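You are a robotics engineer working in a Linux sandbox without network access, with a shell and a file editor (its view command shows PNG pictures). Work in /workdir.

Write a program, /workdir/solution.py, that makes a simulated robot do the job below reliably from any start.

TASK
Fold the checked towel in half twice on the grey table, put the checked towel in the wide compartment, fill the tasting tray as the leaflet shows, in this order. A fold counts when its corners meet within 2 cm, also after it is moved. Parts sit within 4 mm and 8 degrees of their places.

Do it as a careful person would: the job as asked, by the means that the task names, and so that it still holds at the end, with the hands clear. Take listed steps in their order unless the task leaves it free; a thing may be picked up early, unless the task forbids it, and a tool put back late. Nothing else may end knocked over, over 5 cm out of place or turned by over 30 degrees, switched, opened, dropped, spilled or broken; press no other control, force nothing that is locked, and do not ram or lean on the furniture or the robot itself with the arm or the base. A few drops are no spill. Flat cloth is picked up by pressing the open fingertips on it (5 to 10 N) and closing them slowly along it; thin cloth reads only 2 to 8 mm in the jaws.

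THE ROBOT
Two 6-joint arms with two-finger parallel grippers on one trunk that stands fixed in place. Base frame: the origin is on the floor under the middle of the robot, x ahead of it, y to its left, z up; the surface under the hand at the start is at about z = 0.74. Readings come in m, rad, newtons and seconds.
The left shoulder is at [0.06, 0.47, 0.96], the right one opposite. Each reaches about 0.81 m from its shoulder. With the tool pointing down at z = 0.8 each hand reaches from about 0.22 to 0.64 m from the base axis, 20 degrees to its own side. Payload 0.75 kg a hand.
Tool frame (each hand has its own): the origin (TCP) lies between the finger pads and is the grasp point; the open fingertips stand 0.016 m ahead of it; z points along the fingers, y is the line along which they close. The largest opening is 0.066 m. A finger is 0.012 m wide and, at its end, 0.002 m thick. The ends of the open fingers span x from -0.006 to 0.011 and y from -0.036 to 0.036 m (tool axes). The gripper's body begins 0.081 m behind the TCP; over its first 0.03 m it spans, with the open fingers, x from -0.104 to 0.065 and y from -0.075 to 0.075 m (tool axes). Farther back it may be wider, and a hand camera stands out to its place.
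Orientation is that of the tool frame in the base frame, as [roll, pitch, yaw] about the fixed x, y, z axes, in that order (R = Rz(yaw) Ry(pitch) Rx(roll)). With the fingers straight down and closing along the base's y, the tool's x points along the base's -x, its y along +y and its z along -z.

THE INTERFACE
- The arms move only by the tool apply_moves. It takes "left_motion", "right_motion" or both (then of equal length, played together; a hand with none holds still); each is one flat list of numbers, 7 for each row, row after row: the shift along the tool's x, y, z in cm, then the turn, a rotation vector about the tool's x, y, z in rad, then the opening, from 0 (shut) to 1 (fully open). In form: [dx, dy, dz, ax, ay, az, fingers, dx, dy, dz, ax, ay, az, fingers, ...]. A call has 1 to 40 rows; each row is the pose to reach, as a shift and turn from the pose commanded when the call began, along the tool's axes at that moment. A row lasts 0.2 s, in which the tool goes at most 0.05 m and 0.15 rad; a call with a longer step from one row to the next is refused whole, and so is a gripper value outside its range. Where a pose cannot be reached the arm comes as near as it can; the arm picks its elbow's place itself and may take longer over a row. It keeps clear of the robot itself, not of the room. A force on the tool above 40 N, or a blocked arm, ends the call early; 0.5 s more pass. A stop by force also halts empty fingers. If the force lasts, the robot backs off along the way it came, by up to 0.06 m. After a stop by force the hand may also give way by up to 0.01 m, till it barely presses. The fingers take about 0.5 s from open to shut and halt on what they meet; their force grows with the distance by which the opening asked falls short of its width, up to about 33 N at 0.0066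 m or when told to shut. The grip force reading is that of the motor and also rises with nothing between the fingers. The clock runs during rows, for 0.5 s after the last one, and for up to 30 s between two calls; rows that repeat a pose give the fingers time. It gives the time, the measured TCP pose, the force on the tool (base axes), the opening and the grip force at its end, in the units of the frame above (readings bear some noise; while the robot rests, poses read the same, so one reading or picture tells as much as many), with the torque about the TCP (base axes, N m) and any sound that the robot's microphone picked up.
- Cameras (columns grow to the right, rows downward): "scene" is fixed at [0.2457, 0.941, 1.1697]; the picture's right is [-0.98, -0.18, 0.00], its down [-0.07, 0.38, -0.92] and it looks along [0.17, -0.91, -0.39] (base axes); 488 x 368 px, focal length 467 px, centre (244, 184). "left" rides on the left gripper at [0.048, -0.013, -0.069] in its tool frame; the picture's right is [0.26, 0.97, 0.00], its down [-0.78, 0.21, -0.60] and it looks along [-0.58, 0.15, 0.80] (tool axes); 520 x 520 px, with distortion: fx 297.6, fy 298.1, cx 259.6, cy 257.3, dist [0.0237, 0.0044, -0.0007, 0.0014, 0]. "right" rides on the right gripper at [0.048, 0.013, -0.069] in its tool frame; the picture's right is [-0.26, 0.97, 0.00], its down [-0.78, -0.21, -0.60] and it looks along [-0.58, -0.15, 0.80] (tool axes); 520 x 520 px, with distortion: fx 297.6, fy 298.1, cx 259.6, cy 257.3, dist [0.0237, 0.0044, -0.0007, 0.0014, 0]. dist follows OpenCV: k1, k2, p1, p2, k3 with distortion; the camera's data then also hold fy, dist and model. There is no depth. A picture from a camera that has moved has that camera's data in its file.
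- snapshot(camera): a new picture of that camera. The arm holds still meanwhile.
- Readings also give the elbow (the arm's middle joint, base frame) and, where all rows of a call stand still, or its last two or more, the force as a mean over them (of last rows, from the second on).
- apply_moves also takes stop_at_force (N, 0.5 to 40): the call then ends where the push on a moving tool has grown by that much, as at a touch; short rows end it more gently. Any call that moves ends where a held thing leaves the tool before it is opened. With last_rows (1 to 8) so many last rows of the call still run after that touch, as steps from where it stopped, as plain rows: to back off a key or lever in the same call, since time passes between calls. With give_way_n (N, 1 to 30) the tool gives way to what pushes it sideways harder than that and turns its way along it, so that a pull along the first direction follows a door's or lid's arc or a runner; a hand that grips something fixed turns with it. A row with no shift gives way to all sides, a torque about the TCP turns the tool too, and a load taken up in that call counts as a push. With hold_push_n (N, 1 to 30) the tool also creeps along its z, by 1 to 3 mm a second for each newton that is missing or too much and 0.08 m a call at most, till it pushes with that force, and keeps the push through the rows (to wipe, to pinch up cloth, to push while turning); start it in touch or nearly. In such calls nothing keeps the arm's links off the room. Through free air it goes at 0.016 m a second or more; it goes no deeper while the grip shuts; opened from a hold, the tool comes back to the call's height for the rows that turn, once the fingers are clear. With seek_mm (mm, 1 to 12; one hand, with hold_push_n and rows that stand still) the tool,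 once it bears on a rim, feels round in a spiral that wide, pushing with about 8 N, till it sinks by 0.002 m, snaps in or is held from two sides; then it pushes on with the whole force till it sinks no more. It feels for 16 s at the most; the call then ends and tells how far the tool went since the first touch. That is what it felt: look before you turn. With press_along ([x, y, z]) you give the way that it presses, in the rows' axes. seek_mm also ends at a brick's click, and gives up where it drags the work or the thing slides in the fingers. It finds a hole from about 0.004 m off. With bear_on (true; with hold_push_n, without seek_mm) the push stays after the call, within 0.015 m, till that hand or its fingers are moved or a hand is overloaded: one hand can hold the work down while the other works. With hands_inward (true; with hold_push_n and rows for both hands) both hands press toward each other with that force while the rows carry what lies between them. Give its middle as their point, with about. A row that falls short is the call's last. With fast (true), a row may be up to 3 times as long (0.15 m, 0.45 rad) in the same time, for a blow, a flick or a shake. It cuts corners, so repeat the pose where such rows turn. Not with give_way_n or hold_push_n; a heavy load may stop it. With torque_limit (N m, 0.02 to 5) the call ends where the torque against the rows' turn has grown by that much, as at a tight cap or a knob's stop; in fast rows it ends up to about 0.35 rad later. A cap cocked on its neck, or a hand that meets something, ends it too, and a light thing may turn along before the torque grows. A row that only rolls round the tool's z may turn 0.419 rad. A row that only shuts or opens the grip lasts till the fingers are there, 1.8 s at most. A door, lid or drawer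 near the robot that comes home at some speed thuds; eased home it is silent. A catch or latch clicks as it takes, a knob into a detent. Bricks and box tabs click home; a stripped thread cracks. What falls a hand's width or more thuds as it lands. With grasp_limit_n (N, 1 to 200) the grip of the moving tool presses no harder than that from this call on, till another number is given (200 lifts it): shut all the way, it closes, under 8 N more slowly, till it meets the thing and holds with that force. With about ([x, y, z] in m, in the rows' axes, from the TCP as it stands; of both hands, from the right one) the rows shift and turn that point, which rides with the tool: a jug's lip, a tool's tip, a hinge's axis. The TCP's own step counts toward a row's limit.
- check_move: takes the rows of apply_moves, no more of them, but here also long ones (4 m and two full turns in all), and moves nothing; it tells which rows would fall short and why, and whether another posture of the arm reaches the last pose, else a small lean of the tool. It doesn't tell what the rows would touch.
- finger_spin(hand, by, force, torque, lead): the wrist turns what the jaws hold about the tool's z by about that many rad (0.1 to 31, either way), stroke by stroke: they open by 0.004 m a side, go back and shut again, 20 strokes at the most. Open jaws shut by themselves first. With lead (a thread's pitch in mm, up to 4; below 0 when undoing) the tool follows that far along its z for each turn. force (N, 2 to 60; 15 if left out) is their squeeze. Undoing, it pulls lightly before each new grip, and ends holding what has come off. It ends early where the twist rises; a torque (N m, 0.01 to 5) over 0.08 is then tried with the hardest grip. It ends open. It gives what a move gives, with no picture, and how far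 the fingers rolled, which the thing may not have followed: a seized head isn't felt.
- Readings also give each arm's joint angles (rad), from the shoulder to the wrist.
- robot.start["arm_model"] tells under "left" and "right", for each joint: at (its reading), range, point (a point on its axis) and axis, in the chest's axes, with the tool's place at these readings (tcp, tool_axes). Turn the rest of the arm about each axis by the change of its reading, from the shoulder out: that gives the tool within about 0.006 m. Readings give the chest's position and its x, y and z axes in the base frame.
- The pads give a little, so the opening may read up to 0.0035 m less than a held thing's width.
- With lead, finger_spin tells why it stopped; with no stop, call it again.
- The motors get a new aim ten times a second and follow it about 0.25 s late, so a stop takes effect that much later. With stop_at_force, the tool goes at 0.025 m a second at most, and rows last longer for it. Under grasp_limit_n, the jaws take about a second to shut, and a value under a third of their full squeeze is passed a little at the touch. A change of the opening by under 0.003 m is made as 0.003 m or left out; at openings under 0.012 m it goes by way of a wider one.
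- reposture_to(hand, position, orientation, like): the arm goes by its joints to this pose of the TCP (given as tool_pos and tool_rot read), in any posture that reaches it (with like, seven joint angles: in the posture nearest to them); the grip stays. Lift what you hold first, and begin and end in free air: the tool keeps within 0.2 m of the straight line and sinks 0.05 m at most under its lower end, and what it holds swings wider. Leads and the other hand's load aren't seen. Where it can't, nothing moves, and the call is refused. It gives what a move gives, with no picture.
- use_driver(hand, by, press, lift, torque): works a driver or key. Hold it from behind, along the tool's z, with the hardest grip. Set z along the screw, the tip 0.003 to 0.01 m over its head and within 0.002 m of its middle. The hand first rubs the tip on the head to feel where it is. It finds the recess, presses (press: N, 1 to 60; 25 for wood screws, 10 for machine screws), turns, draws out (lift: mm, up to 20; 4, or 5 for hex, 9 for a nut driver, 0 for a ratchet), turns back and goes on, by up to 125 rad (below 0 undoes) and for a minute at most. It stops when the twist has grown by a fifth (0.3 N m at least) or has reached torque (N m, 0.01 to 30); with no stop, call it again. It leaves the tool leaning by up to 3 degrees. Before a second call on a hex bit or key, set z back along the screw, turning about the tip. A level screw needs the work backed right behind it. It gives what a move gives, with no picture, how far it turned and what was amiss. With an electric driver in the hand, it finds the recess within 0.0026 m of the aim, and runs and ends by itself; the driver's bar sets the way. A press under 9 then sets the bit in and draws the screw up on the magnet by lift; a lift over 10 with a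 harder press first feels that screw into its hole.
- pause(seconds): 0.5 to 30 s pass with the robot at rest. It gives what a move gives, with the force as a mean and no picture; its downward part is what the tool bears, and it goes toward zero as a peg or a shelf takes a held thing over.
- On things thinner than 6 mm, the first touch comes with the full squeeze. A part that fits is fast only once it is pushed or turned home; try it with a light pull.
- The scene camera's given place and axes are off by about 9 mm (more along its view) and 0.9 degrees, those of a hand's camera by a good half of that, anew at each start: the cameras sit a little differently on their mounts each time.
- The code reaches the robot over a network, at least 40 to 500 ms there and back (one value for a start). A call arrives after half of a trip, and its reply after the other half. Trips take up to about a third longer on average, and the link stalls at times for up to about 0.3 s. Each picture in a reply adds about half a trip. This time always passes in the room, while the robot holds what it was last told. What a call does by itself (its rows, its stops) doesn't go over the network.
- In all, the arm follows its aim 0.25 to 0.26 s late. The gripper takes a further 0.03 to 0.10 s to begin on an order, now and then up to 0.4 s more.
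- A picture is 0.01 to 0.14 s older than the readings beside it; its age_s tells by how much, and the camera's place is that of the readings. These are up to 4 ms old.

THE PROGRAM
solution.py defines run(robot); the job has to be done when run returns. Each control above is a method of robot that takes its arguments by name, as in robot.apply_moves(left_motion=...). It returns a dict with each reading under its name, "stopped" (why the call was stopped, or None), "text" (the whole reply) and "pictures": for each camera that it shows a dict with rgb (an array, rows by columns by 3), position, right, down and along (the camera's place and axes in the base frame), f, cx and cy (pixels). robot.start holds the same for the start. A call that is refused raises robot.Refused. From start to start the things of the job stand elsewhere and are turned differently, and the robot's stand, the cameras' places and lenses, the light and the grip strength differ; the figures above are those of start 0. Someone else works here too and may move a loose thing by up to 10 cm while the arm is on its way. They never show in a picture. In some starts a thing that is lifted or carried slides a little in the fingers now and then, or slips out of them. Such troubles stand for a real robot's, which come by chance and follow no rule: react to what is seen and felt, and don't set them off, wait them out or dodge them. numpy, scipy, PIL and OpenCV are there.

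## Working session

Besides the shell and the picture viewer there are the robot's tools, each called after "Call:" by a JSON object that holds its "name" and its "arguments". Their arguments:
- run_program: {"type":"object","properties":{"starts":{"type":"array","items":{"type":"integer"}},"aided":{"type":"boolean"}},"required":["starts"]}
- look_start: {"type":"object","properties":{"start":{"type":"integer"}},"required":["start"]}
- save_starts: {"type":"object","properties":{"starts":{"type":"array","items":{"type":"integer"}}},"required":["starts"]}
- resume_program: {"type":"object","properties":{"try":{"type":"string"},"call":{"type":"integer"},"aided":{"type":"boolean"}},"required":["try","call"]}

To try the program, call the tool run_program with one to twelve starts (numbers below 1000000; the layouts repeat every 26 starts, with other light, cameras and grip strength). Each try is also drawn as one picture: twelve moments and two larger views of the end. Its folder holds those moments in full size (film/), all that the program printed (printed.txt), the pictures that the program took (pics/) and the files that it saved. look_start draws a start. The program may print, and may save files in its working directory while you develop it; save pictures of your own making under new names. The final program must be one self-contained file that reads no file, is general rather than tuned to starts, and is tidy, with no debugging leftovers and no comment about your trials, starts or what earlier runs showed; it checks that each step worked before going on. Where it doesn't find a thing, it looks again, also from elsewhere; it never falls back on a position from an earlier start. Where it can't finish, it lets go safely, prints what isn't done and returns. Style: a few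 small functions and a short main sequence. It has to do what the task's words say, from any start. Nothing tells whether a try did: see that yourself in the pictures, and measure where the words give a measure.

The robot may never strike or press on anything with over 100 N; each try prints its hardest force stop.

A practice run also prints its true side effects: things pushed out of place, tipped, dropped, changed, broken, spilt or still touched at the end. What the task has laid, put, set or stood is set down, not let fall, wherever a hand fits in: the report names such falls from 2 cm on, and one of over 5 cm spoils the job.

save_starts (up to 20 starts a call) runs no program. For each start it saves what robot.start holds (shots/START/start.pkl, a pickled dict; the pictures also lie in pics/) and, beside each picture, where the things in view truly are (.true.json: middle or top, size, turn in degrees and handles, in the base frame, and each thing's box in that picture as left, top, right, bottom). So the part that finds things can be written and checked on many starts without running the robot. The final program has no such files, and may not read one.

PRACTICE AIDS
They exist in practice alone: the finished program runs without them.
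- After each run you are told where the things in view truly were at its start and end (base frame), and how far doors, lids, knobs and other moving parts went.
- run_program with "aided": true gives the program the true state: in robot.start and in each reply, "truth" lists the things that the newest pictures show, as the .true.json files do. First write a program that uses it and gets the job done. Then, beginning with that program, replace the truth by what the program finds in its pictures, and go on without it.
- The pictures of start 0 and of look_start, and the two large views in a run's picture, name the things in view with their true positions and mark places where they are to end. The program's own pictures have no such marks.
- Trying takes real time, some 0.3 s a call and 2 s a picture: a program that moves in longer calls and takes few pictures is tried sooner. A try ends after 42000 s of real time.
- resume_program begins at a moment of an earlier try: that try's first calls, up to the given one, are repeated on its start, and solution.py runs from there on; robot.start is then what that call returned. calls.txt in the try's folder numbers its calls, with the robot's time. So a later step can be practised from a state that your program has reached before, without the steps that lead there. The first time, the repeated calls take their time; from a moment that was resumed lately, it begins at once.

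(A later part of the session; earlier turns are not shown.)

```bash
cd /workdir/dev/parts; cat p2_view.py p3_towel.py p4_survey.py p5_checks.py
```

```text
# ---------------------------------------------------------------- pictures

def camera_pose(picture):
    axes = np.array([picture["right"], picture["down"], picture["along"]], float).T
    return pose(turn(angle_of(axes)), np.array(picture["position"], float))


class View:
    """A picture of a hand's camera, with the true pose of the camera and the tool."""

    def __init__(self, picture, arm):
        self.rgb, self.arm = picture["rgb"], arm
        self.lens = np.array([[picture["f"], 0, picture["cx"]], [0, picture["fy"], picture["cy"]], [0, 0, 1.0]])
        self.distortion = np.array(picture["dist"], float)
        self.joints, self.reading, self.width = arm.joints, arm.reading, arm.width
        self.logs = cv2.GaussianBlur(np.log(self.rgb.astype(np.float32) + 25), (0, 0), 0.8)
        self.update()

    def update(self, offsets=None):
        """Work out the true poses from the arm's calibration."""
        arm = self.arm
        self.tool = arm.correction(self.joints, arm.offsets if offsets is None else offsets) @ self.reading
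        self.camera = self.tool @ arm.mount @ arm.remount

    def project(self, points, camera=None):
        camera = self.camera if camera is None else camera
        local = (np.asarray(points, float) - camera[:3, 3]) @ camera[:3, :3]
        x, y = (np.clip(local[..., k] / np.maximum(local[..., 2], 1e-3), -3, 3) for k in (0, 1))
        k1, k2, p1, p2, _ = self.distortion
        r2 = x * x + y * y
        radial = 1 + k1 * r2 + k2 * r2 * r2
        bent = np.stack([x * radial + 2 * p1 * x * y + p2 * (r2 + 2 * x * x),
                         y * radial + p1 * (r2 + 2 * y * y) + 2 * p2 * x * y], -1)
        return bent * np.diag(self.lens)[:2] + self.lens[:2, 2]

    def rays(self, pixels):
        flat = cv2.undistortPoints(np.asarray(pixels, float).reshape(-1, 1, 2), self.lens, self.distortion)
        return np.c_[flat[:, 0], np.ones(len(flat))] @ self.camera[:3, :3].T

    def ground(self, pixels, z):
        """Where these pixels lie if they are at height z."""
        rays, eye = self.rays(pixels), self.camera[:3, 3]
        return eye + rays * ((z - eye[2]) / np.minimum(rays[:, 2], -1e-3))[:, None]

    def clear(self, margin=8):
        """Mask of the pixels that the hand's own fingers leave free."""
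        mask = np.zeros(self.rgb.shape[:2], np.uint8)
        for side in (-1, 1):
            shape = FINGER_HULL * [1, side, 1] + [0, side * self.width / 2, 0]
            shape = (shape[:, None] + (shape[None] - shape[:, None]) * np.linspace(0, 1, 5)[:, None, None, None])
            outline = self.project(place(self.tool, shape.reshape(-1, 3)))
            cv2.fillConvexPoly(mask, cv2.convexHull(outline.astype(np.int32)), 1)
        mask[[0, -1]] = mask[:, [0, -1]] = 1
        return cv2.dilate(mask, cv2.getStructuringElement(cv2.MORPH_ELLIPSE, (2 * margin + 1,) * 2)) == 0

    def plan(self, grid, image):
        """`image` as it appears at the 3-D points of `grid`."""
        pixels = self.project(grid).astype(np.float32)
        pixels[(grid - self.camera[:3, 3]) @ self.camera[:3, 2] < 0.02] = -9
        return cv2.remap(image, pixels[..., 0], pixels[..., 1], cv2.INTER_LINEAR)

    def edges(self, pixels, normals, span):
        """For each pixel, how far along its normal the strongest edge nearby lies, and its strength."""
        along = np.arange(-span - 1, span + 1.01, 0.5)
        across = normals[:, ::-1] * [-1, 1]
        profile = 0
        for aside in (-1.5, 0, 1.5):
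            spots = (pixels[:, None] + across[:, None] * aside + normals[:, None] * along[:, None]).astype(np.float32)
            profile += cv2.remap(self.logs, spots[..., 0], spots[..., 1], cv2.INTER_LINEAR,
                                 borderMode=cv2.BORDER_REPLICATE) / 3
        slope = norm(profile[:, 2:] - profile[:, :-2])
        before, here, after, along = slope[:, :-2], slope[:, 1:-1], slope[:, 2:], along[2:-2]
        score = np.where((here >= before) & (here >= after), here, 0) * np.exp(-0.8 * (along / span) ** 2)
        best = np.arange(len(pixels)), score.argmax(1)
        a, b, c = before[best], here[best], after[best]
        return along[best[1]] + np.clip(0.25 * (a - c) / np.minimum(a - 2 * b + c, -1e-6), -0.25, 0.25), score[best]

    def outline(self, points, tangents):
        """Pixels and picture normals of points on 3-D edges."""
        pixels = self.project(points)
        return pixels, unit(self.project(points + 1e-4 * tangents) - pixels)[:, ::-1] * [1, -1]

    def sweep(self, edges, shifts, mask, blur):
        """How well 3-D edges lie on the picture's edges when they are moved by each of these shifts."""
        tones = cv2.GaussianBlur(self.logs - 0.6 * self.logs.mean(2, keepdims=True), (0, 0), blur)
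        grid, normals = edges[0] + shifts[:, None], self.outline(*edges)[1]
        slopes = sum(self.plan(grid, mask[..., None] * cv2.Sobel(tones, -1, 1 - k, k)) * normals[:, k, None] for k in (0, 1))
        return np.sqrt(np.minimum(norm(slopes) * blur / 0.6, 1)).mean(1)

    def fit(self, shape, start, spread, spans, mask=None):
        """Move the numbers of `shape` (giving edge points and tangents) until it lies on the picture's edges.

        `spread` tells how far each number may be off. Gives the numbers and the share of points that fit.
        """
        start, spread = np.array(start, float), np.array(spread, float)
        numbers, share = start.copy(), 0.0
        for span in spans:
            pixels, normals = self.outline(*shape(numbers))
            seen = inside(np.ones(self.rgb.shape[:2], bool) if mask is None else mask, pixels)
            if seen.sum() < 12:
                return numbers, 0.0
            pixels, normals = pixels[seen], normals[seen]
            gaps, strength = self.edges(pixels, normals, span)
            slopes = np.stack([((self.project(shape(numbers + 1e-3 * step)[0][seen]) - pixels) * normals).sum(1)
                               for step in np.diag(spread)], 1) * 1e3
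            change, noise = np.zeros(len(start)), 0.25 * span
            for _ in range(5):
                weights = (strength > 0.02) / (noise ** 2 + (gaps - slopes @ change) ** 2) / 4
                change = np.linalg.solve(slopes.T @ (slopes * weights[:, None]) + np.eye(len(start)),
                                         slopes.T @ (gaps * weights) - (numbers - start) / spread)
            numbers = numbers + change * spread
            share = np.mean((abs(gaps - slopes @ change) < 0.9) & (strength > 0.02))
        return numbers, share


def inside(mask, pixels):
    """Which pixels lie on the mask."""
    cols, rows = np.moveaxis(np.round(pixels).astype(int), -1, 0)
    within = (cols >= 0) & (rows >= 0) & (cols < mask.shape[1]) & (rows < mask.shape[0])
    return within & mask[rows * within, cols * within]


def segment(start, end, count):
    start, end = np.array(start, float), np.array(end, float)
    return start + (end - start) * ((np.arange(count) + 0.5) / count)[:, None], np.tile(unit(end - start), (count, 1))


def joined(edges):
    return tuple(np.vstack(part) for part in zip(*edges))


def moved(frame, edges):
    return place(frame, edges[0]), edges[1] @ frame[:3, :3].T


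def table_grid(low, high, z, cell):
    x, y = np.meshgrid(np.arange(low[0], high[0], cell), np.arange(low[1], high[1], cell), indexing="ij")
    return np.stack([x, y, np.full_like(x, z)], -1)


# ---------------------------------------------------------------- calibration

FINGER_HULL = np.array([[0.0084, 0, 0.016], [-0.0013, 0, 0.016], [0.0084, 0.0025, 0.016], [-0.0213, 0.0052, -0.04],
                        [0.0156, 0.0176, -0.02], [0.021, 0.031, -0.04], [0.021, 0.0052, -0.04],
                        [-0.026, 0.006, -0.06], [0.021, 0.031, -0.06]])
CLOTH = TABLE + 0.002     # height of the flat towel's face
CHECK = 0.05              # spacing of its dark squares


def finger_edges(width):
    """The outline of both fingertips in the tool frame."""
    edges = []
    for side in (-1, 1):
        corner = lambda x, y, z: (x, side * (width / 2 - 0.0002 + y), z)
        edges += [segment(corner(0.0074, 0, 0.0159), corner(-0.0003, 0, 0.0159), 10),
                  segment(corner(-0.00125, 0, 0.0159), corner(-0.0213, 0.0054, -0.04), 20),
                  segment(corner(0.0084, 0.0023, 0.0159), corner(0.0156, 0.0176, -0.02), 20)]
    return joined(edges)


def calibrate_mount(views):
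    """Find how the camera sits on its hand from where the open fingers appear in its pictures."""
    view, arm = views[0], views[0].arm
    own = view.logs
    view.logs = np.mean([v.logs for v in views], 0)
    edges = moved(np.linalg.inv(arm.mount), finger_edges(view.width))
    shape = lambda six: moved(view.camera @ np.linalg.inv(nudge(six)), edges)
    steps = np.arange(-0.016, 0.0161, 0.001)
    shifts = np.stack(np.meshgrid(steps[6:-6], steps[6:-6], steps), -1).reshape(-1, 3)
    pixels, normals = view.project(edges[0] - shifts[:, None], np.eye(4)), view.outline(*shape(np.zeros(6)))[1]
    grey = cv2.GaussianBlur(view.logs.max(2), (0, 0), 1.5)
    sides = [cv2.remap(grey, *np.moveaxis(pixels + way * normals, -1, 0).astype(np.float32), cv2.INTER_LINEAR,
                       borderMode=cv2.BORDER_REPLICATE) for way in (-4, 4)]
    start = np.r_[0, 0, 0, shifts[np.minimum(abs(sides[0] - sides[1]), 0.6).mean(1).argmax()]]
    six, share = view.fit(shape, start, [0.006] * 3 + [0.005] * 3, (8, 6, 4, 3, 3))
    view.logs = own
    if share < 0.6:
        raise Failed(f"the {arm.name} camera does not show its fingers")
    arm.remount = nudge(six)
    for v in views:
        v.update()


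def dark_squares(view, z=CLOTH):
    """Pixels of the towel's dark blue squares, taken to lie at height z."""
    foot, cell = view.camera[:2, 3], 0.001
    reach = min(0.42, 1.7 * (view.camera[2, 3] - z))
    grid = table_grid(foot - reach, foot + reach, z, cell)
    logs, seen = view.plan(grid, view.logs), view.plan(grid, view.clear().astype(np.float32)) > 0.99
    blob = lambda image: cv2.GaussianBlur(image, (0, 0), 3.0)
    ring = lambda image: cv2.GaussianBlur(image, (0, 0), 9.0)
    red, blue = logs[..., 0].copy(), logs[..., 2] - logs[..., 0]
    score, tint = ring(red) - blob(red), blob(blue) - ring(blue)
    peaks = (score == ndimage.maximum_filter(score, 21)) & (score > 0.12) & (tint > 0.05)
    peaks &= ndimage.minimum_filter(seen, 27, mode="constant")
    if peaks.any():
        reddest = ndimage.maximum_filter(cv2.GaussianBlur(-blue, (0, 0), 2.0), 31)
        peaks &= reddest < np.percentile(reddest[peaks], 30) + 0.2
    sharp, spots = cv2.GaussianBlur(blue - red, (0, 0), 1.0), []
    for i, j in np.argwhere(peaks):
        patch = sharp[i - 11:i + 12, j - 11:j + 12]
        top, rim = np.median(patch[8:15, 8:15]), np.percentile(np.r_[patch[[0, -1]].ravel(), patch[:, [0, -1]].ravel()], 85)
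        weight = np.clip((patch - rim) / max(top - rim, 1e-3) * 4 - 1.5, 0, 1)
        if 110 < weight.sum() < 290:
            spots.append(grid[i, j] + np.r_[(np.array(ndimage.center_of_mass(weight)) - 11) * cell, 0])
    return view.project(np.reshape(spots, (-1, 3)))


def number_squares(spots):
    """Row and column of each of these squares in their largest patch (nan for strays); all as complex numbers."""
    gaps = spots[None] - spots[:, None]
    near = abs(abs(gaps) - CHECK) < 0.013
    gaps = gaps * np.exp(-1j * np.angle(np.sum(gaps[near] ** 4)) / 4) / CHECK
    steps = np.round(gaps)
    linked = near & (abs(gaps - steps) < 0.25)
    numbers = np.full(len(spots), np.nan, complex)
    if linked.any():
        queue = [linked.sum(1).argmax()]
        numbers[queue[0]] = 0
        for known in queue:
            for other in np.flatnonzero(linked[known] & np.isnan(numbers)):
                numbers[other] = numbers[known] + steps[known, other]
                queue.append(other)
    return numbers


def means(values, groups):
    return (np.bincount(groups, values.real) + 1j * np.bincount(groups, values.imag)) / np.bincount(groups)


def sight_squares(views):
    """The views that show a patch of the towel, each with its squares' pixels and numbers."""
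    sightings = []
    for view in views:
        pixels = dark_squares(view)
        numbers = number_squares(flat(view.ground(pixels, CLOTH))) if len(pixels) > 5 else np.array([np.nan])
        if np.isfinite(numbers).sum() > 5:
            sightings.append((view, pixels[np.isfinite(numbers)], numbers[np.isfinite(numbers)]))
    return sightings


def calibrate_joints(arms, sightings):
    """Find the joints' offsets that make all pictures agree on the flat towel's squares.

    Gives the squares' rows and columns, their places, and how often each was seen.
    """
    if any(sum(view.arm is arm for view, _, _ in sightings) < 4 for arm in arms):
        raise Failed("too few pictures agree on the towel")
    mounts = [arm.remount for arm in arms]
    which = np.concatenate([np.full(len(pixels), k) for k, (_, pixels, _) in enumerate(sightings)])
    numbers = np.concatenate([numbers for _, _, numbers in sightings])

    def spots(guess):
        for arm, mount, nine in zip(arms, mounts, guess.reshape(-1, 9)):
            tips = place(np.linalg.inv(arm.mount @ mount), TIP)
            arm.offsets = nine[:6] * np.radians([1, 1, 1, 2, 2, 2])
            arm.remount = mount @ pose(turn(0.005 * nine[6:]), tips, tips)
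        for view, _, _ in sightings:
            view.update()
        return np.concatenate([flat(view.ground(pixels, CLOTH)) for view, pixels, _ in sightings])

    def off_grid(places, numbers, groups):
        """How far squares lie off a regular grid that each group may shift; and that grid's step."""
        places, numbers = places - means(places, groups)[groups], numbers - means(numbers, groups)[groups]
        step = CHECK * np.exp(1j * np.angle(np.vdot(numbers, places)))
        return places - step * numbers, step

    def residuals(guess):
        places = spots(guess)
        middles = means(places, square)
        return np.r_[(places - middles[square]) / noise,
                     off_grid(middles, keys, np.zeros(len(keys), int))[0] / 0.005].view(float)

    guess, _ = best_fit(lambda guess: off_grid(spots(guess), numbers, which)[0].view(float) / 0.005, 9 * len(arms), 3)
    noise = np.concatenate([0.0002 + 0.001 * norm(view.ground(pixels, CLOTH) - view.camera[:3, 3])
                            for view, pixels, _ in sightings])
    places = spots(guess)
    shifts = places / off_grid(places, numbers, which)[1] - numbers
    shifts = means(shifts / noise ** 4, which) / means(1 / noise ** 4, which)
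    origin = np.angle(np.exp(2j * np.pi * shifts.view(float).reshape(-1, 2)).sum(0)).view(complex) / (2 * np.pi)
    keys, square = np.unique(numbers + np.round(shifts - origin)[which], return_inverse=True)
    guess, left = best_fit(residuals, 9 * len(arms), 7)
    misfits = [np.median(abs(left.view(complex)[:len(which)][which == k])) for k in range(len(sightings))]
    if max(misfits) < 2.5:
        return keys, means(spots(guess), square), np.bincount(square)
    for arm, mount in zip(arms, mounts):
        arm.remount = mount
    return calibrate_joints(arms, [s for s, misfit in zip(sightings, misfits) if misfit < max(misfits)])


# ---------------------------------------------------------------- the towel

TOWEL = 0.30 + 0.40j      # its length away from the robot and across; places on it are complex numbers as well


def stripes_at(views, sheet, spots, across):
    """How much darker the towel is on these spots of its stripes than `across` from them."""
    contrasts = []
    for view in views:
        clear = view.clear()
        trios = [view.project(np.c_[p.real, p.imag, np.full(len(p), CLOTH)])
                 for p in (sheet(spots + way * across) for way in (0, -1, 1))]
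        seen = np.all([inside(clear, pixels) for pixels in trios], 0)
        on, one, other = (view.logs[tuple(np.round(pixels[seen]).astype(int).T[::-1])][:, 0] for pixels in trios)
        contrasts += list(np.minimum(one, other) - on)
    return np.median(contrasts) if contrasts else 0.0


def smooth_map(sources, targets, reach=0.07):
    """A smooth function through the plane that takes the sources to the targets."""
    def mapping(spots):
        out = []
        for spot in np.ravel(spots):
            gaps = sources - spot
            weights = 1 / (1 + (abs(gaps) / reach) ** 3)
            basis = np.c_[np.ones(len(gaps)), gaps.real, gaps.imag] * weights[:, None]
            out.append(np.linalg.lstsq(basis, targets * weights, rcond=None)[0][0])
        return np.reshape(out, np.shape(spots))
    return mapping


def map_towel(views, keys, places, counts):
    """A function from places on the flat towel (0 is its near right corner) to places on the table."""
    size = np.round(TOWEL / CHECK)
    within = lambda first: ((keys - first).real >= 0) & ((keys - first).real < size.real) & \
                           ((keys - first).imag >= 0) & ((keys - first).imag < size.imag)
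    first = max((a + 1j * b for a in set(keys.real) for b in set(keys.imag)), key=lambda f: counts[within(f)].sum())
    good = within(first)
    if len(set(keys[good].real)) < size.real or len(set(keys[good].imag)) < size.imag:
        raise Failed("only a part of the towel is to be seen")
    spots = (keys[good] - first) * CHECK
    sheet, margin = smooth_map(spots, places[good]), 0
    for along, across, length, count in ((1, 1j, TOWEL.real, size.imag), (1j, 1, TOWEL.imag, size.real)):
        row = across * CHECK * np.arange(1, count - 1)
        before, after = (stripes_at(views, sheet, row + along * beyond, across * CHECK / 2)
                         for beyond in (-CHECK / 2, length - CHECK / 2))
        margin += along * (0.007 if after > before else CHECK - 0.007)
    return smooth_map(spots + margin, places[good])


def survey_towel(arms):
    """Look at the towel from several sides with both hands, calibrate the arms on it, and map it."""
    def look_from(tilt, heading, ahead, aside, z):
        spot = lambda arm: at([centre.real + ahead, centre.imag + arm.side * aside], z)
        move({arm: arm.nearest(pose(aim(tilt, -arm.side * heading), spot(arm))) for arm in arms})
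        return [arm.look() for arm in arms]

    centre = 0.45 + 0j
    views = look_from(-15, 0, -0.12, 0.14, 1.0)
    spots = np.concatenate([flat(view.ground(dark_squares(view), CLOTH)) for view in views])
    if len(spots) > 10:
        centre = np.clip(np.median(spots.real), 0.36, 0.54) + 1j * np.clip(np.median(spots.imag), -0.05, 0.05)
    for station in ((-10, -25, -0.10, 0.12, 0.91), (25, 30, -0.08, 0.13, 0.90), (-10, 95, 0.03, 0.22, 0.94),
                    (20, 75, -0.04, 0.36, 0.95), (-20, 30, -0.06, 0.15, 0.93)):
        views += look_from(*station)
    for arm in arms:
        calibrate_mount([view for view in views if view.arm is arm])
    squares = calibrate_joints(arms, sight_squares(views))
    for arm in arms:
        arm.goal = arm.tool
    for view in views:
        view.update()
    for arm in arms:
        balance_white(arm, views)
    return map_towel(views, *squares), views


CELL = 0.002


def stripe_plan(views, grid):
    """How much darker and bluer than its surroundings each point of the grid looks, and whether it is seen."""
    total, weight = np.zeros((2, *grid.shape[:2]), np.float32)
    for view in views:
        logs = view.plan(grid, view.logs)
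        seen = view.plan(grid, view.clear().astype(np.float32)) > 0.99
        if seen.sum() < 100:
            continue
        black = ndimage.binary_dilation(logs.max(2) < np.percentile(logs.max(2)[seen], 70) - 0.85, iterations=2)
        wooden = logs[..., 0] - logs[..., 2] > np.percentile((logs[..., 0] - logs[..., 2])[seen], 40) + 0.35
        used = (seen & ~black & ~ndimage.binary_dilation(wooden, iterations=2)).astype(np.float32)
        blur = lambda image, by: cv2.GaussianBlur(image * used, (0, 0), by) / (cv2.GaussianBlur(used, (0, 0), by) + 1e-4)
        tone = logs[..., 2] - 1.5 * logs[..., 0]
        total += used * np.clip((blur(tone, 1) - blur(tone, 9)) / 0.15, -1.5, 3)
        weight += seen & ~black
    return total / np.maximum(weight, 1), np.minimum(weight, 1)


def plain(stripes, seen):
    """Where the plan shows no pattern."""
    return seen * (cv2.blur(abs(stripes), (13, 13)) < 0.4 * cv2.blur(seen, (13, 13)))


def find_checks(views, corner, way, span, margin, z, reach=0.03, turns=8, plane=np.eye(4)):
    """Find a flat piece of the towel's pattern near where its `corner` and its direction `way` are expected.

    The piece covers the places corner + way * (a + 1j * b) between the two complex numbers of `span`; a dark square
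    lies at a + 1j * b = `margin`. Gives corner, way, and the share of the piece that is seen and fits.
    """
    middle = (span[0] + span[1]) / 2
    half, more = int(abs(span[1] - middle) / CELL) + 2, int(reach / CELL)
    steps = CELL * np.arange(-half - more, half + more + 1)
    offsets = steps[:, None] + 1j * steps[None]
    places = corner + way * middle + offsets
    stripes, seen = stripe_plan(views, place(plane, at_height(places, z)))
    stripe = lambda t: np.clip((0.007 - abs((t + CHECK / 2) % CHECK - CHECK / 2)) / 0.005 + 0.5, 0, 1)
    best = (-np.inf,)
    for turned in way * np.exp(1j * np.radians(np.arange(-turns, turns + 0.1, 1.0))):
        own = offsets[more:-more, more:-more] / turned
        within = (abs(own.real) < abs((span[1] - middle).real)) & (abs(own.imag) < abs((span[1] - middle).imag))
        one, other = stripe((own + middle - margin).real), stripe((own + middle - margin).imag)
        model = (within * (one + other + one * other - 0.64)).astype(np.float32)
        score = (cv2.matchTemplate(stripes, model, cv2.TM_CCORR)
                 - cv2.matchTemplate(0.3 * seen + plain(stripes, seen), model ** 2, cv2.TM_CCORR))
        i, j = np.unravel_index(score.argmax(), score.shape)
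        found = places[i + half, j + half] - turned * middle, turned, score[i, j] / (0.7 * (model ** 2).sum())
        best = max(best, (score[i, j], found), key=lambda pair: pair[0])
    return best[1]
```

```bash
cd /workdir/dev/parts; cat p5b_cloth.py p5c_fold.py p9z_run.py
```

```text
# ---------------------------------------------------------------- handling cloth

# Places on the table are complex numbers x + iy here, and so are directions.
CLOSING = np.linspace(1, 0, 15)           # a pinch shuts in these steps


def over(spot, height):
    return at_height(spot, TABLE + height)


def degrees(way):
    return float(np.angle(way, deg=True))


def leaned(lean):
    """The turn that leans an upright hand by abs(lean) degrees in the direction of `lean`."""
    return turn(np.radians(np.cross(UP, at_height(complex(lean), 0))))


def top_pinch(spot, heading, opening):
    """Poses and openings that pinch up the top layer at a spot."""
    return [pose(aim(0, heading), over(spot, 0.001), TIP)] * len(CLOSING), opening * CLOSING


def edge_pinch(edge, out, overlap, high, opening, lean, ahead=0.0):
    """Poses and openings that take all layers at an edge which faces `out`.

    The outer finger slides along the table; the inner one stays `overlap` inside the edge and `high` above the table.
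    """
    path = []
    for k, width in enumerate(opening * CLOSING * JAWS):
        roll = np.arcsin(min(high / max(width, 1e-6), np.sin(np.radians(lean))))
        outer = edge + out * (width * np.cos(roll) - overlap - ahead * min(k / 3, 1))
        rot = leaned(out * np.degrees(roll)) @ aim(0, degrees(out * 1j))
        path.append(pose(rot, over(outer, 0.0005), TIP + [0, np.sign(rot[:, 1] @ at_height(out, 0)) * width / 2, 0]))
    return path, opening * CLOSING


def braced(arm, goal):
    """The pose leaned outwards by as much as the wrist gives when the fingers press on the table."""
    tips = place(goal, TIP)
    return pose(leaned(0.92 * np.exp(1j * np.angle(flat(tips - arm.points[1])))) @ goal[:3, :3], tips, TIP)


def press(arms, rows, force, paths=None, **options):
    down = [round(float(v), 3) for v in -arms[0].goal[2, :3]]
    rub({arm: [arm.opening] * rows for arm in arms}, paths, hold_push_n=force, press_along=down, **options)


def pinch(plans, force):
    """Press the open fingertips on the cloth and shut them along it. Gives the poses in which the hands hold it."""
    paths = {arm: [braced(arm, goal) for goal in path] for arm, (path, _) in plans.items()}
    move({arm: shifted(path[0], 0.022 * UP) for arm, path in paths.items()},
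         {arm: openings[0] for arm, (_, openings) in plans.items()}, within=0.002)
    move({arm: path[0] for arm, path in paths.items()}, step=0.005, free=False)
    press(list(plans), 6, force)
    trace("pressed", *[arm.tip - place(path[0], TIP) for arm, path in paths.items()])
    if rub({arm: np.r_[openings[1:], 0, 0] for arm, (_, openings) in plans.items()},
           {arm: path[1:] for arm, path in paths.items()})["stopped"]:
        rub({arm: np.r_[np.linspace(arm.width / JAWS, 0, 4)[1:], 0, 0, 0] for arm in plans})
    trace("pinch", *[arm.tip - place(path[-1], TIP) for arm, path in paths.items()], [arm.width for arm in plans])
    return {arm: path[-1] for arm, (path, _) in plans.items()}


def as_held(grips):
    """The grips, moved to where the fingertips have got to; heights then count from the table as it was felt."""
    return {arm: shifted(grip, arm.tip - place(grip, TIP)) for arm, grip in grips.items()}


def holds_cloth(arms):
    return all(arm.width > 0.001 for arm in arms)


def middle_of(grips):
    return np.mean([flat(place(grip, TIP)) for grip in grips.values()])


def carry(grips, stations, step=0.012, give=-1):
    """Take the hands' middle through stations of place, height, turn and lean; they lean towards `give` to reach them."""
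    paths = {arm: [arm.goal] for arm in grips}
    for spot, height, yaw, lean in stations:
        for more in range(0, 45, 2):
            frame = pose(leaned(lean + more * give) @ turn(np.radians(yaw) * UP), over(spot, height), over(middle_of(grips), 0))
            if all(arm.reaches(frame @ grip) for arm, grip in grips.items()):
                break
        count = max(rows_needed(paths[arm][-1], frame @ grip, step) for arm, grip in grips.items())
        for arm, grip in grips.items():
            paths[arm] += between(paths[arm][-1], frame @ grip, count)
    if play({arm: path[1:] + path[-1:] for arm, path in paths.items()})["stopped"] or not holds_cloth(grips):
        raise Failed("the towel is not in the fingers")


def release(arms, opening):
    rub({arm: np.linspace(0, opening, 4)[1:] for arm in arms})
    move({arm: shifted(arm.goal, 0.05 * UP) for arm in arms}, step=0.015)


def hands_off(arms):
    """Open the hands that are down at the table, and draw them up."""
    low = [arm for arm in arms if arm.tip[2] < TABLE + 0.07]
    if low:
        move({arm: shifted(arm.tool, (TABLE + 0.011 - arm.tip[2]) * UP) for arm in low}, step=0.008)
        release(low, 0.45)


def slide(arm, path):
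    """Press the open fingertips on the cloth and slide it along over the table."""
    move({arm: shifted(path[0], 0.04 * UP)}, {arm: 1})
    move({arm: path[0]}, step=0.006, free=False)
    press([arm], 4, 8)
    press([arm], len(path) - 1, 8, {arm: path[1:]})
    move({arm: shifted(arm.tool, 0.04 * UP)}, step=0.015)


def shed(arm, way):
    """Let go while moving on, so that the rear finger strokes the held hem flat."""
    start, lean = place(arm.goal, TIP), np.degrees(np.arcsin(-arm.goal[:3, 2] @ at_height(way, 0)))
    path, shares = [], np.linspace(0, 1, 11)[1:]
    openings = 0.45 * np.minimum(1, 2 * shares)
    for t, opening in zip(shares, openings):
        for more in range(0, 40, 2):
            goal = pose(leaned(way * ((lean + 5) * (1 - t) ** 2 - 5 - more)) @ aim(0, degrees(way) - 90),
                        start + at_height(0.05 * t * way, -min(0.012 * t, 0.004)), TIP - [0, opening * JAWS / 2, 0])
            if arm.reaches(shifted(goal, at_height(0.005 * way, 0.01))):
                break
        path.append(goal)
    play({arm: path}, {arm: openings})
    move({arm: shifted(arm.goal, at_height(-0.004 * way, 0.035))}, step=0.02)


def gaze(arm, target, far, tilt, heading):
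    """A pose from which the hand's camera looks at the target."""
    rot = aim(tilt, heading)
    return arm.nearest(pose(rot, target - far * rot @ [-np.sin(0.3), 0, np.cos(0.3)], arm.mount[:3, 3]))


# ---------------------------------------------------------------- folding the towel

HALF = 0.147              # width of the towel when it is folded once
PACK = -0.072 - 0.097j    # middle of the twice folded towel, from its corners
INSET = 0.084             # how far from the hems the strip's end is taken
HANGING = np.array([[1, 0, 0], [0, 0, -1], [0, 1, 0.0]])      # the plane in which the lifted strip hangs
P = dict(overlap=.047, high=.0036, aim=.011, lift=.085, force=10, ahead=0, spine=(.047, .0035, 1, 15, 0), sforce=10, land=.042, lidbias=(0, 0, 0), inject=0, comb=0)


def retried(step, arms, *arguments):
    """Do a step that finds and takes the towel; let go and start it afresh if it fails."""
    for spare in (2, 1, 0):
        try:
            return step(arms, *arguments, spare)
        except Failed as trouble:
            trace("AGAIN", str(trouble))
            if not spare:
                raise
            hands_off(arms)


def take_middle_line(arms, spare):
    """Find the towel and the tray, and lift the towel a little by both ends of its middle line."""
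    sheet, views = survey_towel(arms)
    tray = find_tray([view for view in views if view.arm.side < 0])
    trace("calib", arms, sheet)
    spots = sheet(TOWEL / 2 - 0.002 + np.array([0.175j, -0.177j]))
    yaw = degrees((spots[0] - spots[1]) / 1j)
    plans = {arm: top_pinch(spot, yaw - 90 * arm.side, 0.72) for arm, spot in zip(arms, spots)}
    move({arm: arm.nearest(shifted(path[0], 0.07 * UP)) for arm, (path, _) in plans.items()}, dict.fromkeys(arms, 0.72))
    grips = pinch(plans, 7)
    carry(grips, [(middle_of(grips), 0.05, 0, 0)])
    return grips, yaw, tray


def fold_once(grips, yaw, tray):
    """Lay the hanging towel down with the fold towards the robot. Gives the middle of the fold."""
    fold = tray.real - 0.135 + 1j * max(0, tray.imag + 0.391)
    carry(grips, [(fold + ahead, height, -yaw, 0) for ahead, height in ((0.225, 0.165), (0.195, 0.12), (0.11, 0.05), (0.012, 0.01))])
    release(grips, 0.35)
    trace("fold1")
    return fold


def pull_flat(arm, fold):
    """Draw the once folded towel to the left, which lets the creases run out of its right end."""
    slide(arm, [pose(aim(0, -90), over(fold + HALF / 2 + 1j * y, 0.004), TIP) for y in np.linspace(0.1, 0.155, 9)])


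def find_end(arms, fold, height):
    """The top corner at the right end of the once folded towel, and the way from its fold to its hems."""
    move({arm: arm.nearest(pose(aim(-10, -30 * arm.side), over(fold + 0.05 + 0.15j * arm.side, height)))
          for arm in arms}, dict.fromkeys(arms, 1))
    views = [arm.look() for arm in arms]
    corner, way, whole = find_checks(views, fold + HALF - 0.2j, 1, (0, -0.145 + 0.4j), -0.043 + 0.007j, 0.746, 0.08)
    corner, way, share = find_checks(views, corner, way, (0, -0.145 + 0.15j), -0.043 + 0.007j, 0.746, 0.014, 5)
    trace("see", 1, corner, way, share)
    if whole < 0.5:
        raise Failed("the towel does not lie flat after the first fold")
    return corner, way


def take_end(arms, fold, meeting, spare):
    """Pinch both layers of the once folded towel at its right end, while the left hand watches the `meeting` place."""
    left, right = arms
    if spare < 2:
        trace("probe")
        pull_flat(left, fold)
        trace("laid")
        if P['comb']: comb(arms, fold + 0.055j * (2 - spare))
    corner, way = find_end(arms, fold + 0.04j * (2 - spare), 0.16)
    end = corner - INSET * way
    bad = spare == 2 and P['inject'] == 2
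    plan = edge_pinch(end, -1j * way, .038 if bad else P['overlap'], .005 if bad else P['high'], 1.0, 15, P['ahead'])
    move({right: shifted(plan[0][0], 0.04 * UP), left: gaze(left, over(end.real + 0.015 + meeting - 0.07j, 0.035), 0.28, 35, -80)})
    grips = as_held(pinch({right: plan}, 5 if bad else P['force']))
    if right.width < (0.0035 if spare else 0.001) or spare == 2 and P['inject']:
        raise Failed("the fingers missed a layer of the towel")
    return grips, -degrees(way)


def fold_again(arms, grips, yaw, meeting):
    """Take the strip's right end over to its left end. Gives the place of the corners, and the way from fold to hems."""
    (left, right), start = arms, middle_of(grips)
    line = start.real + meeting
    carry(grips, [(start + 0.01j, 0.06, yaw, 0), (start - 0.02j, 0.19, yaw, 0), (line - 0.26j, 0.19, yaw, 0),
                  (line - 0.2j, 0.17, yaw, 15j)], 0.02)
    view = left.look()
    trace("top")
    corner, way, share = find_checks([view], line + INSET, 1, (0, -0.145 - 0.13j), -0.043 - 0.043j, 0.746, 0.04)
    trace("see", 2, corner, way, share)
    held, slant, share = find_checks([view], INSET + 0.04j, 1, (0.04 - INSET - 0.045j, -0.04 - INSET - 0.1j), -0.043 - 0.007j,
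                                     0, 0.024, 6, pose(HANGING, right.tip))
    trace("hang", np.array([held.real, held.imag]), degrees(slant), float(share))
    held = held - INSET * (slant - 1) if share > 0.6 else INSET + 0.033j
    flap = 0.058 if 0.026 < held.imag < 0.041 else (held.imag - 0.004) % CHECK + 0.025
    move({left: shifted(left.goal, np.array([0, 0.07, 0.02]))})
    goal, yaw = corner + (P['aim'] - held.real - flap * 1j) * way, yaw + degrees(way)
    carry(grips, [(goal - 0.085j * way, 0.095, yaw, 20j), (goal - 0.026j * way, 0.04, yaw, 20j)], give=-1j)
    carry(grips, [(goal, 0.0125, yaw, 20j)], give=-1j)
    left.look()
    trace("down", right.tip - over(goal, .014))
    shed(right, 1j * way)
    return corner, way


def find_pack(arm, corner, way, z=0.751, turns=18):
    """The top corner of the twice folded towel and the way from its first fold to its hems, near these; and how flat it is."""
    views = []
    for aside in (-0.01 - 0.015j, -0.035 + 0.035j):
        move({arm: arm.nearest(pose(aim(-12, 0), over(corner + way * PACK + aside, 0.16)))}, {arm: 1})
        views.append(arm.look())
    corner, way, share = find_checks(views, corner, way, (0, -0.145 - 0.18j), -0.007 - 0.007j, z, 0.07, turns)
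    trace("see", 0, corner, way, share)
    if share < 0.1:
        raise Failed("the folded towel is not where it was laid")
    return corner, way


def turn_pack(arm, corner, way, goal):
    """Press on the folded towel and slide it round, until its first fold faces the tray."""
    start, by = corner + way * PACK, 90 - degrees(way)
    on = lambda tilt, t: pose(aim(tilt, by * t), over(start + (goal - start) * t + 0.02j * np.sin(np.pi * t), 0.007), TIP)
    tilt = next((tilt for tilt in range(0, 39, 3)
                 if all(arm.reaches(shifted(on(tilt, t), np.array([0, 0.01, 0.033]))) for t in (0, 0.5, 1))), 39)
    slide(arm, [on(tilt, t) for t in np.linspace(0, 1, 17)])


def take_pack(arms, middle, spare):
    """Take all four layers of the folded towel in the middle of its first fold, and lift that a little."""
    arm = arms[1]
    corner, way = find_pack(arm, middle - np.exp(1.2j) * PACK, np.exp(1.2j), turns=44)
    trace("twisted")
    if spare and abs(degrees(way) - 90) > 15:
        turn_pack(arm, corner, way, middle)
        raise Failed("the towel has slipped while it was turned")
    plan = edge_pinch(corner + way * (-HALF + 1j * PACK.imag), -way, *P['spine'])
    move({arm: arm.nearest(shifted(plan[0][0], 0.05 * UP))}, {arm: plan[1][0]})
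    grips = as_held(pinch({arm: plan}, P['sforce']))
    carry(grips, [(middle_of(grips) + 0.012 * way, 0.035, 0, 0)], 0.015)
    arm.look()
    trace("lift", [arm.width])
    if spare and arm.width < 0.0025:
        carry(grips, [(middle_of(grips) - 0.01 * way, height, 0, 0) for height in (0.02, 0.01)], 0.015)
        raise Failed("the fingers missed a layer of the towel")
    return grips, 90 - degrees(way)


def stow(arm, grips, yaw, middle):
    """Draw the folded towel by its first fold into the wide compartment, whose middle is given."""
    carry(grips, [(middle_of(grips) - 0.02j, P['lift'], 0, 0), (middle + 0.05j, P['lift'], yaw, 0)], 0.015)
    trace("over")
    carry(grips, [(middle - (P['land'] - 0.04) * 1j, 0.06, yaw, 0), (middle - P['land'] * 1j, 0.03, yaw, 0), (middle - P['land'] * 1j, 0.016, yaw, 0)], 0.015)
    trace("in")
    release([arm], 0.45)
    corner, way = find_pack(arm, middle - 1j * PACK, 1j, 0.759)
    trace("end")
    if abs(corner + way * PACK - middle) > 0.04:
        raise Failed("the towel does not lie within the wide compartment")


def put_away_towel(arms):
    """Fold the towel twice and put it in the tray. Gives the tray's pose."""
    left, right = arms
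    grips, yaw, tray = retried(take_middle_line, arms)
    middle = flat(tray[:3, 3])
    fold, meeting = fold_once(grips, yaw, middle), 1j * max(middle.imag + 0.37, 0)
    corner, way = find_pack(right, *fold_again(arms, *retried(take_end, arms, fold, meeting), meeting))
    trace("fold2")
    move({left: gaze(left, over(middle + 0.25j, 0.02), 0.36, 45, -80)})
    turn_pack(right, corner, way, middle + 0.288j)
    stow(right, *retried(take_pack, arms, middle + 0.288j), middle - 0.041j)
    return tray


# ---------------------------------------------------------------- the job

def give_up(arms, scene):
    """Put down whatever the hands hold, and take them clear."""
    try:
        if scene:
            recover(arms, scene)
            for arm in [arm for arm in arms if arm.load]:
                set_down(arm, scene.middle(arm.load), scene.things)
                park(arm, scene.things)
        else:
            hands_off(arms)
    except Failed as trouble:
        print("The hands could not be taken clear:", trouble)


def run(robot):
    arms, scene = both_arms(robot), None
    try:
        scene = Scene(put_away_towel(arms))
        fill_tray(arms, scene)
        park(arms[1], scene.things)
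    except Failed as trouble:
        give_up(arms, scene)
        undone = ["towel"] * (not scene) + [part.name for part in LEAFLET if not scene or part not in scene.seated]
        print(f"Stopped, as {trouble}. Not in the tray: {', '.join(undone) or 'nothing'}.")
```

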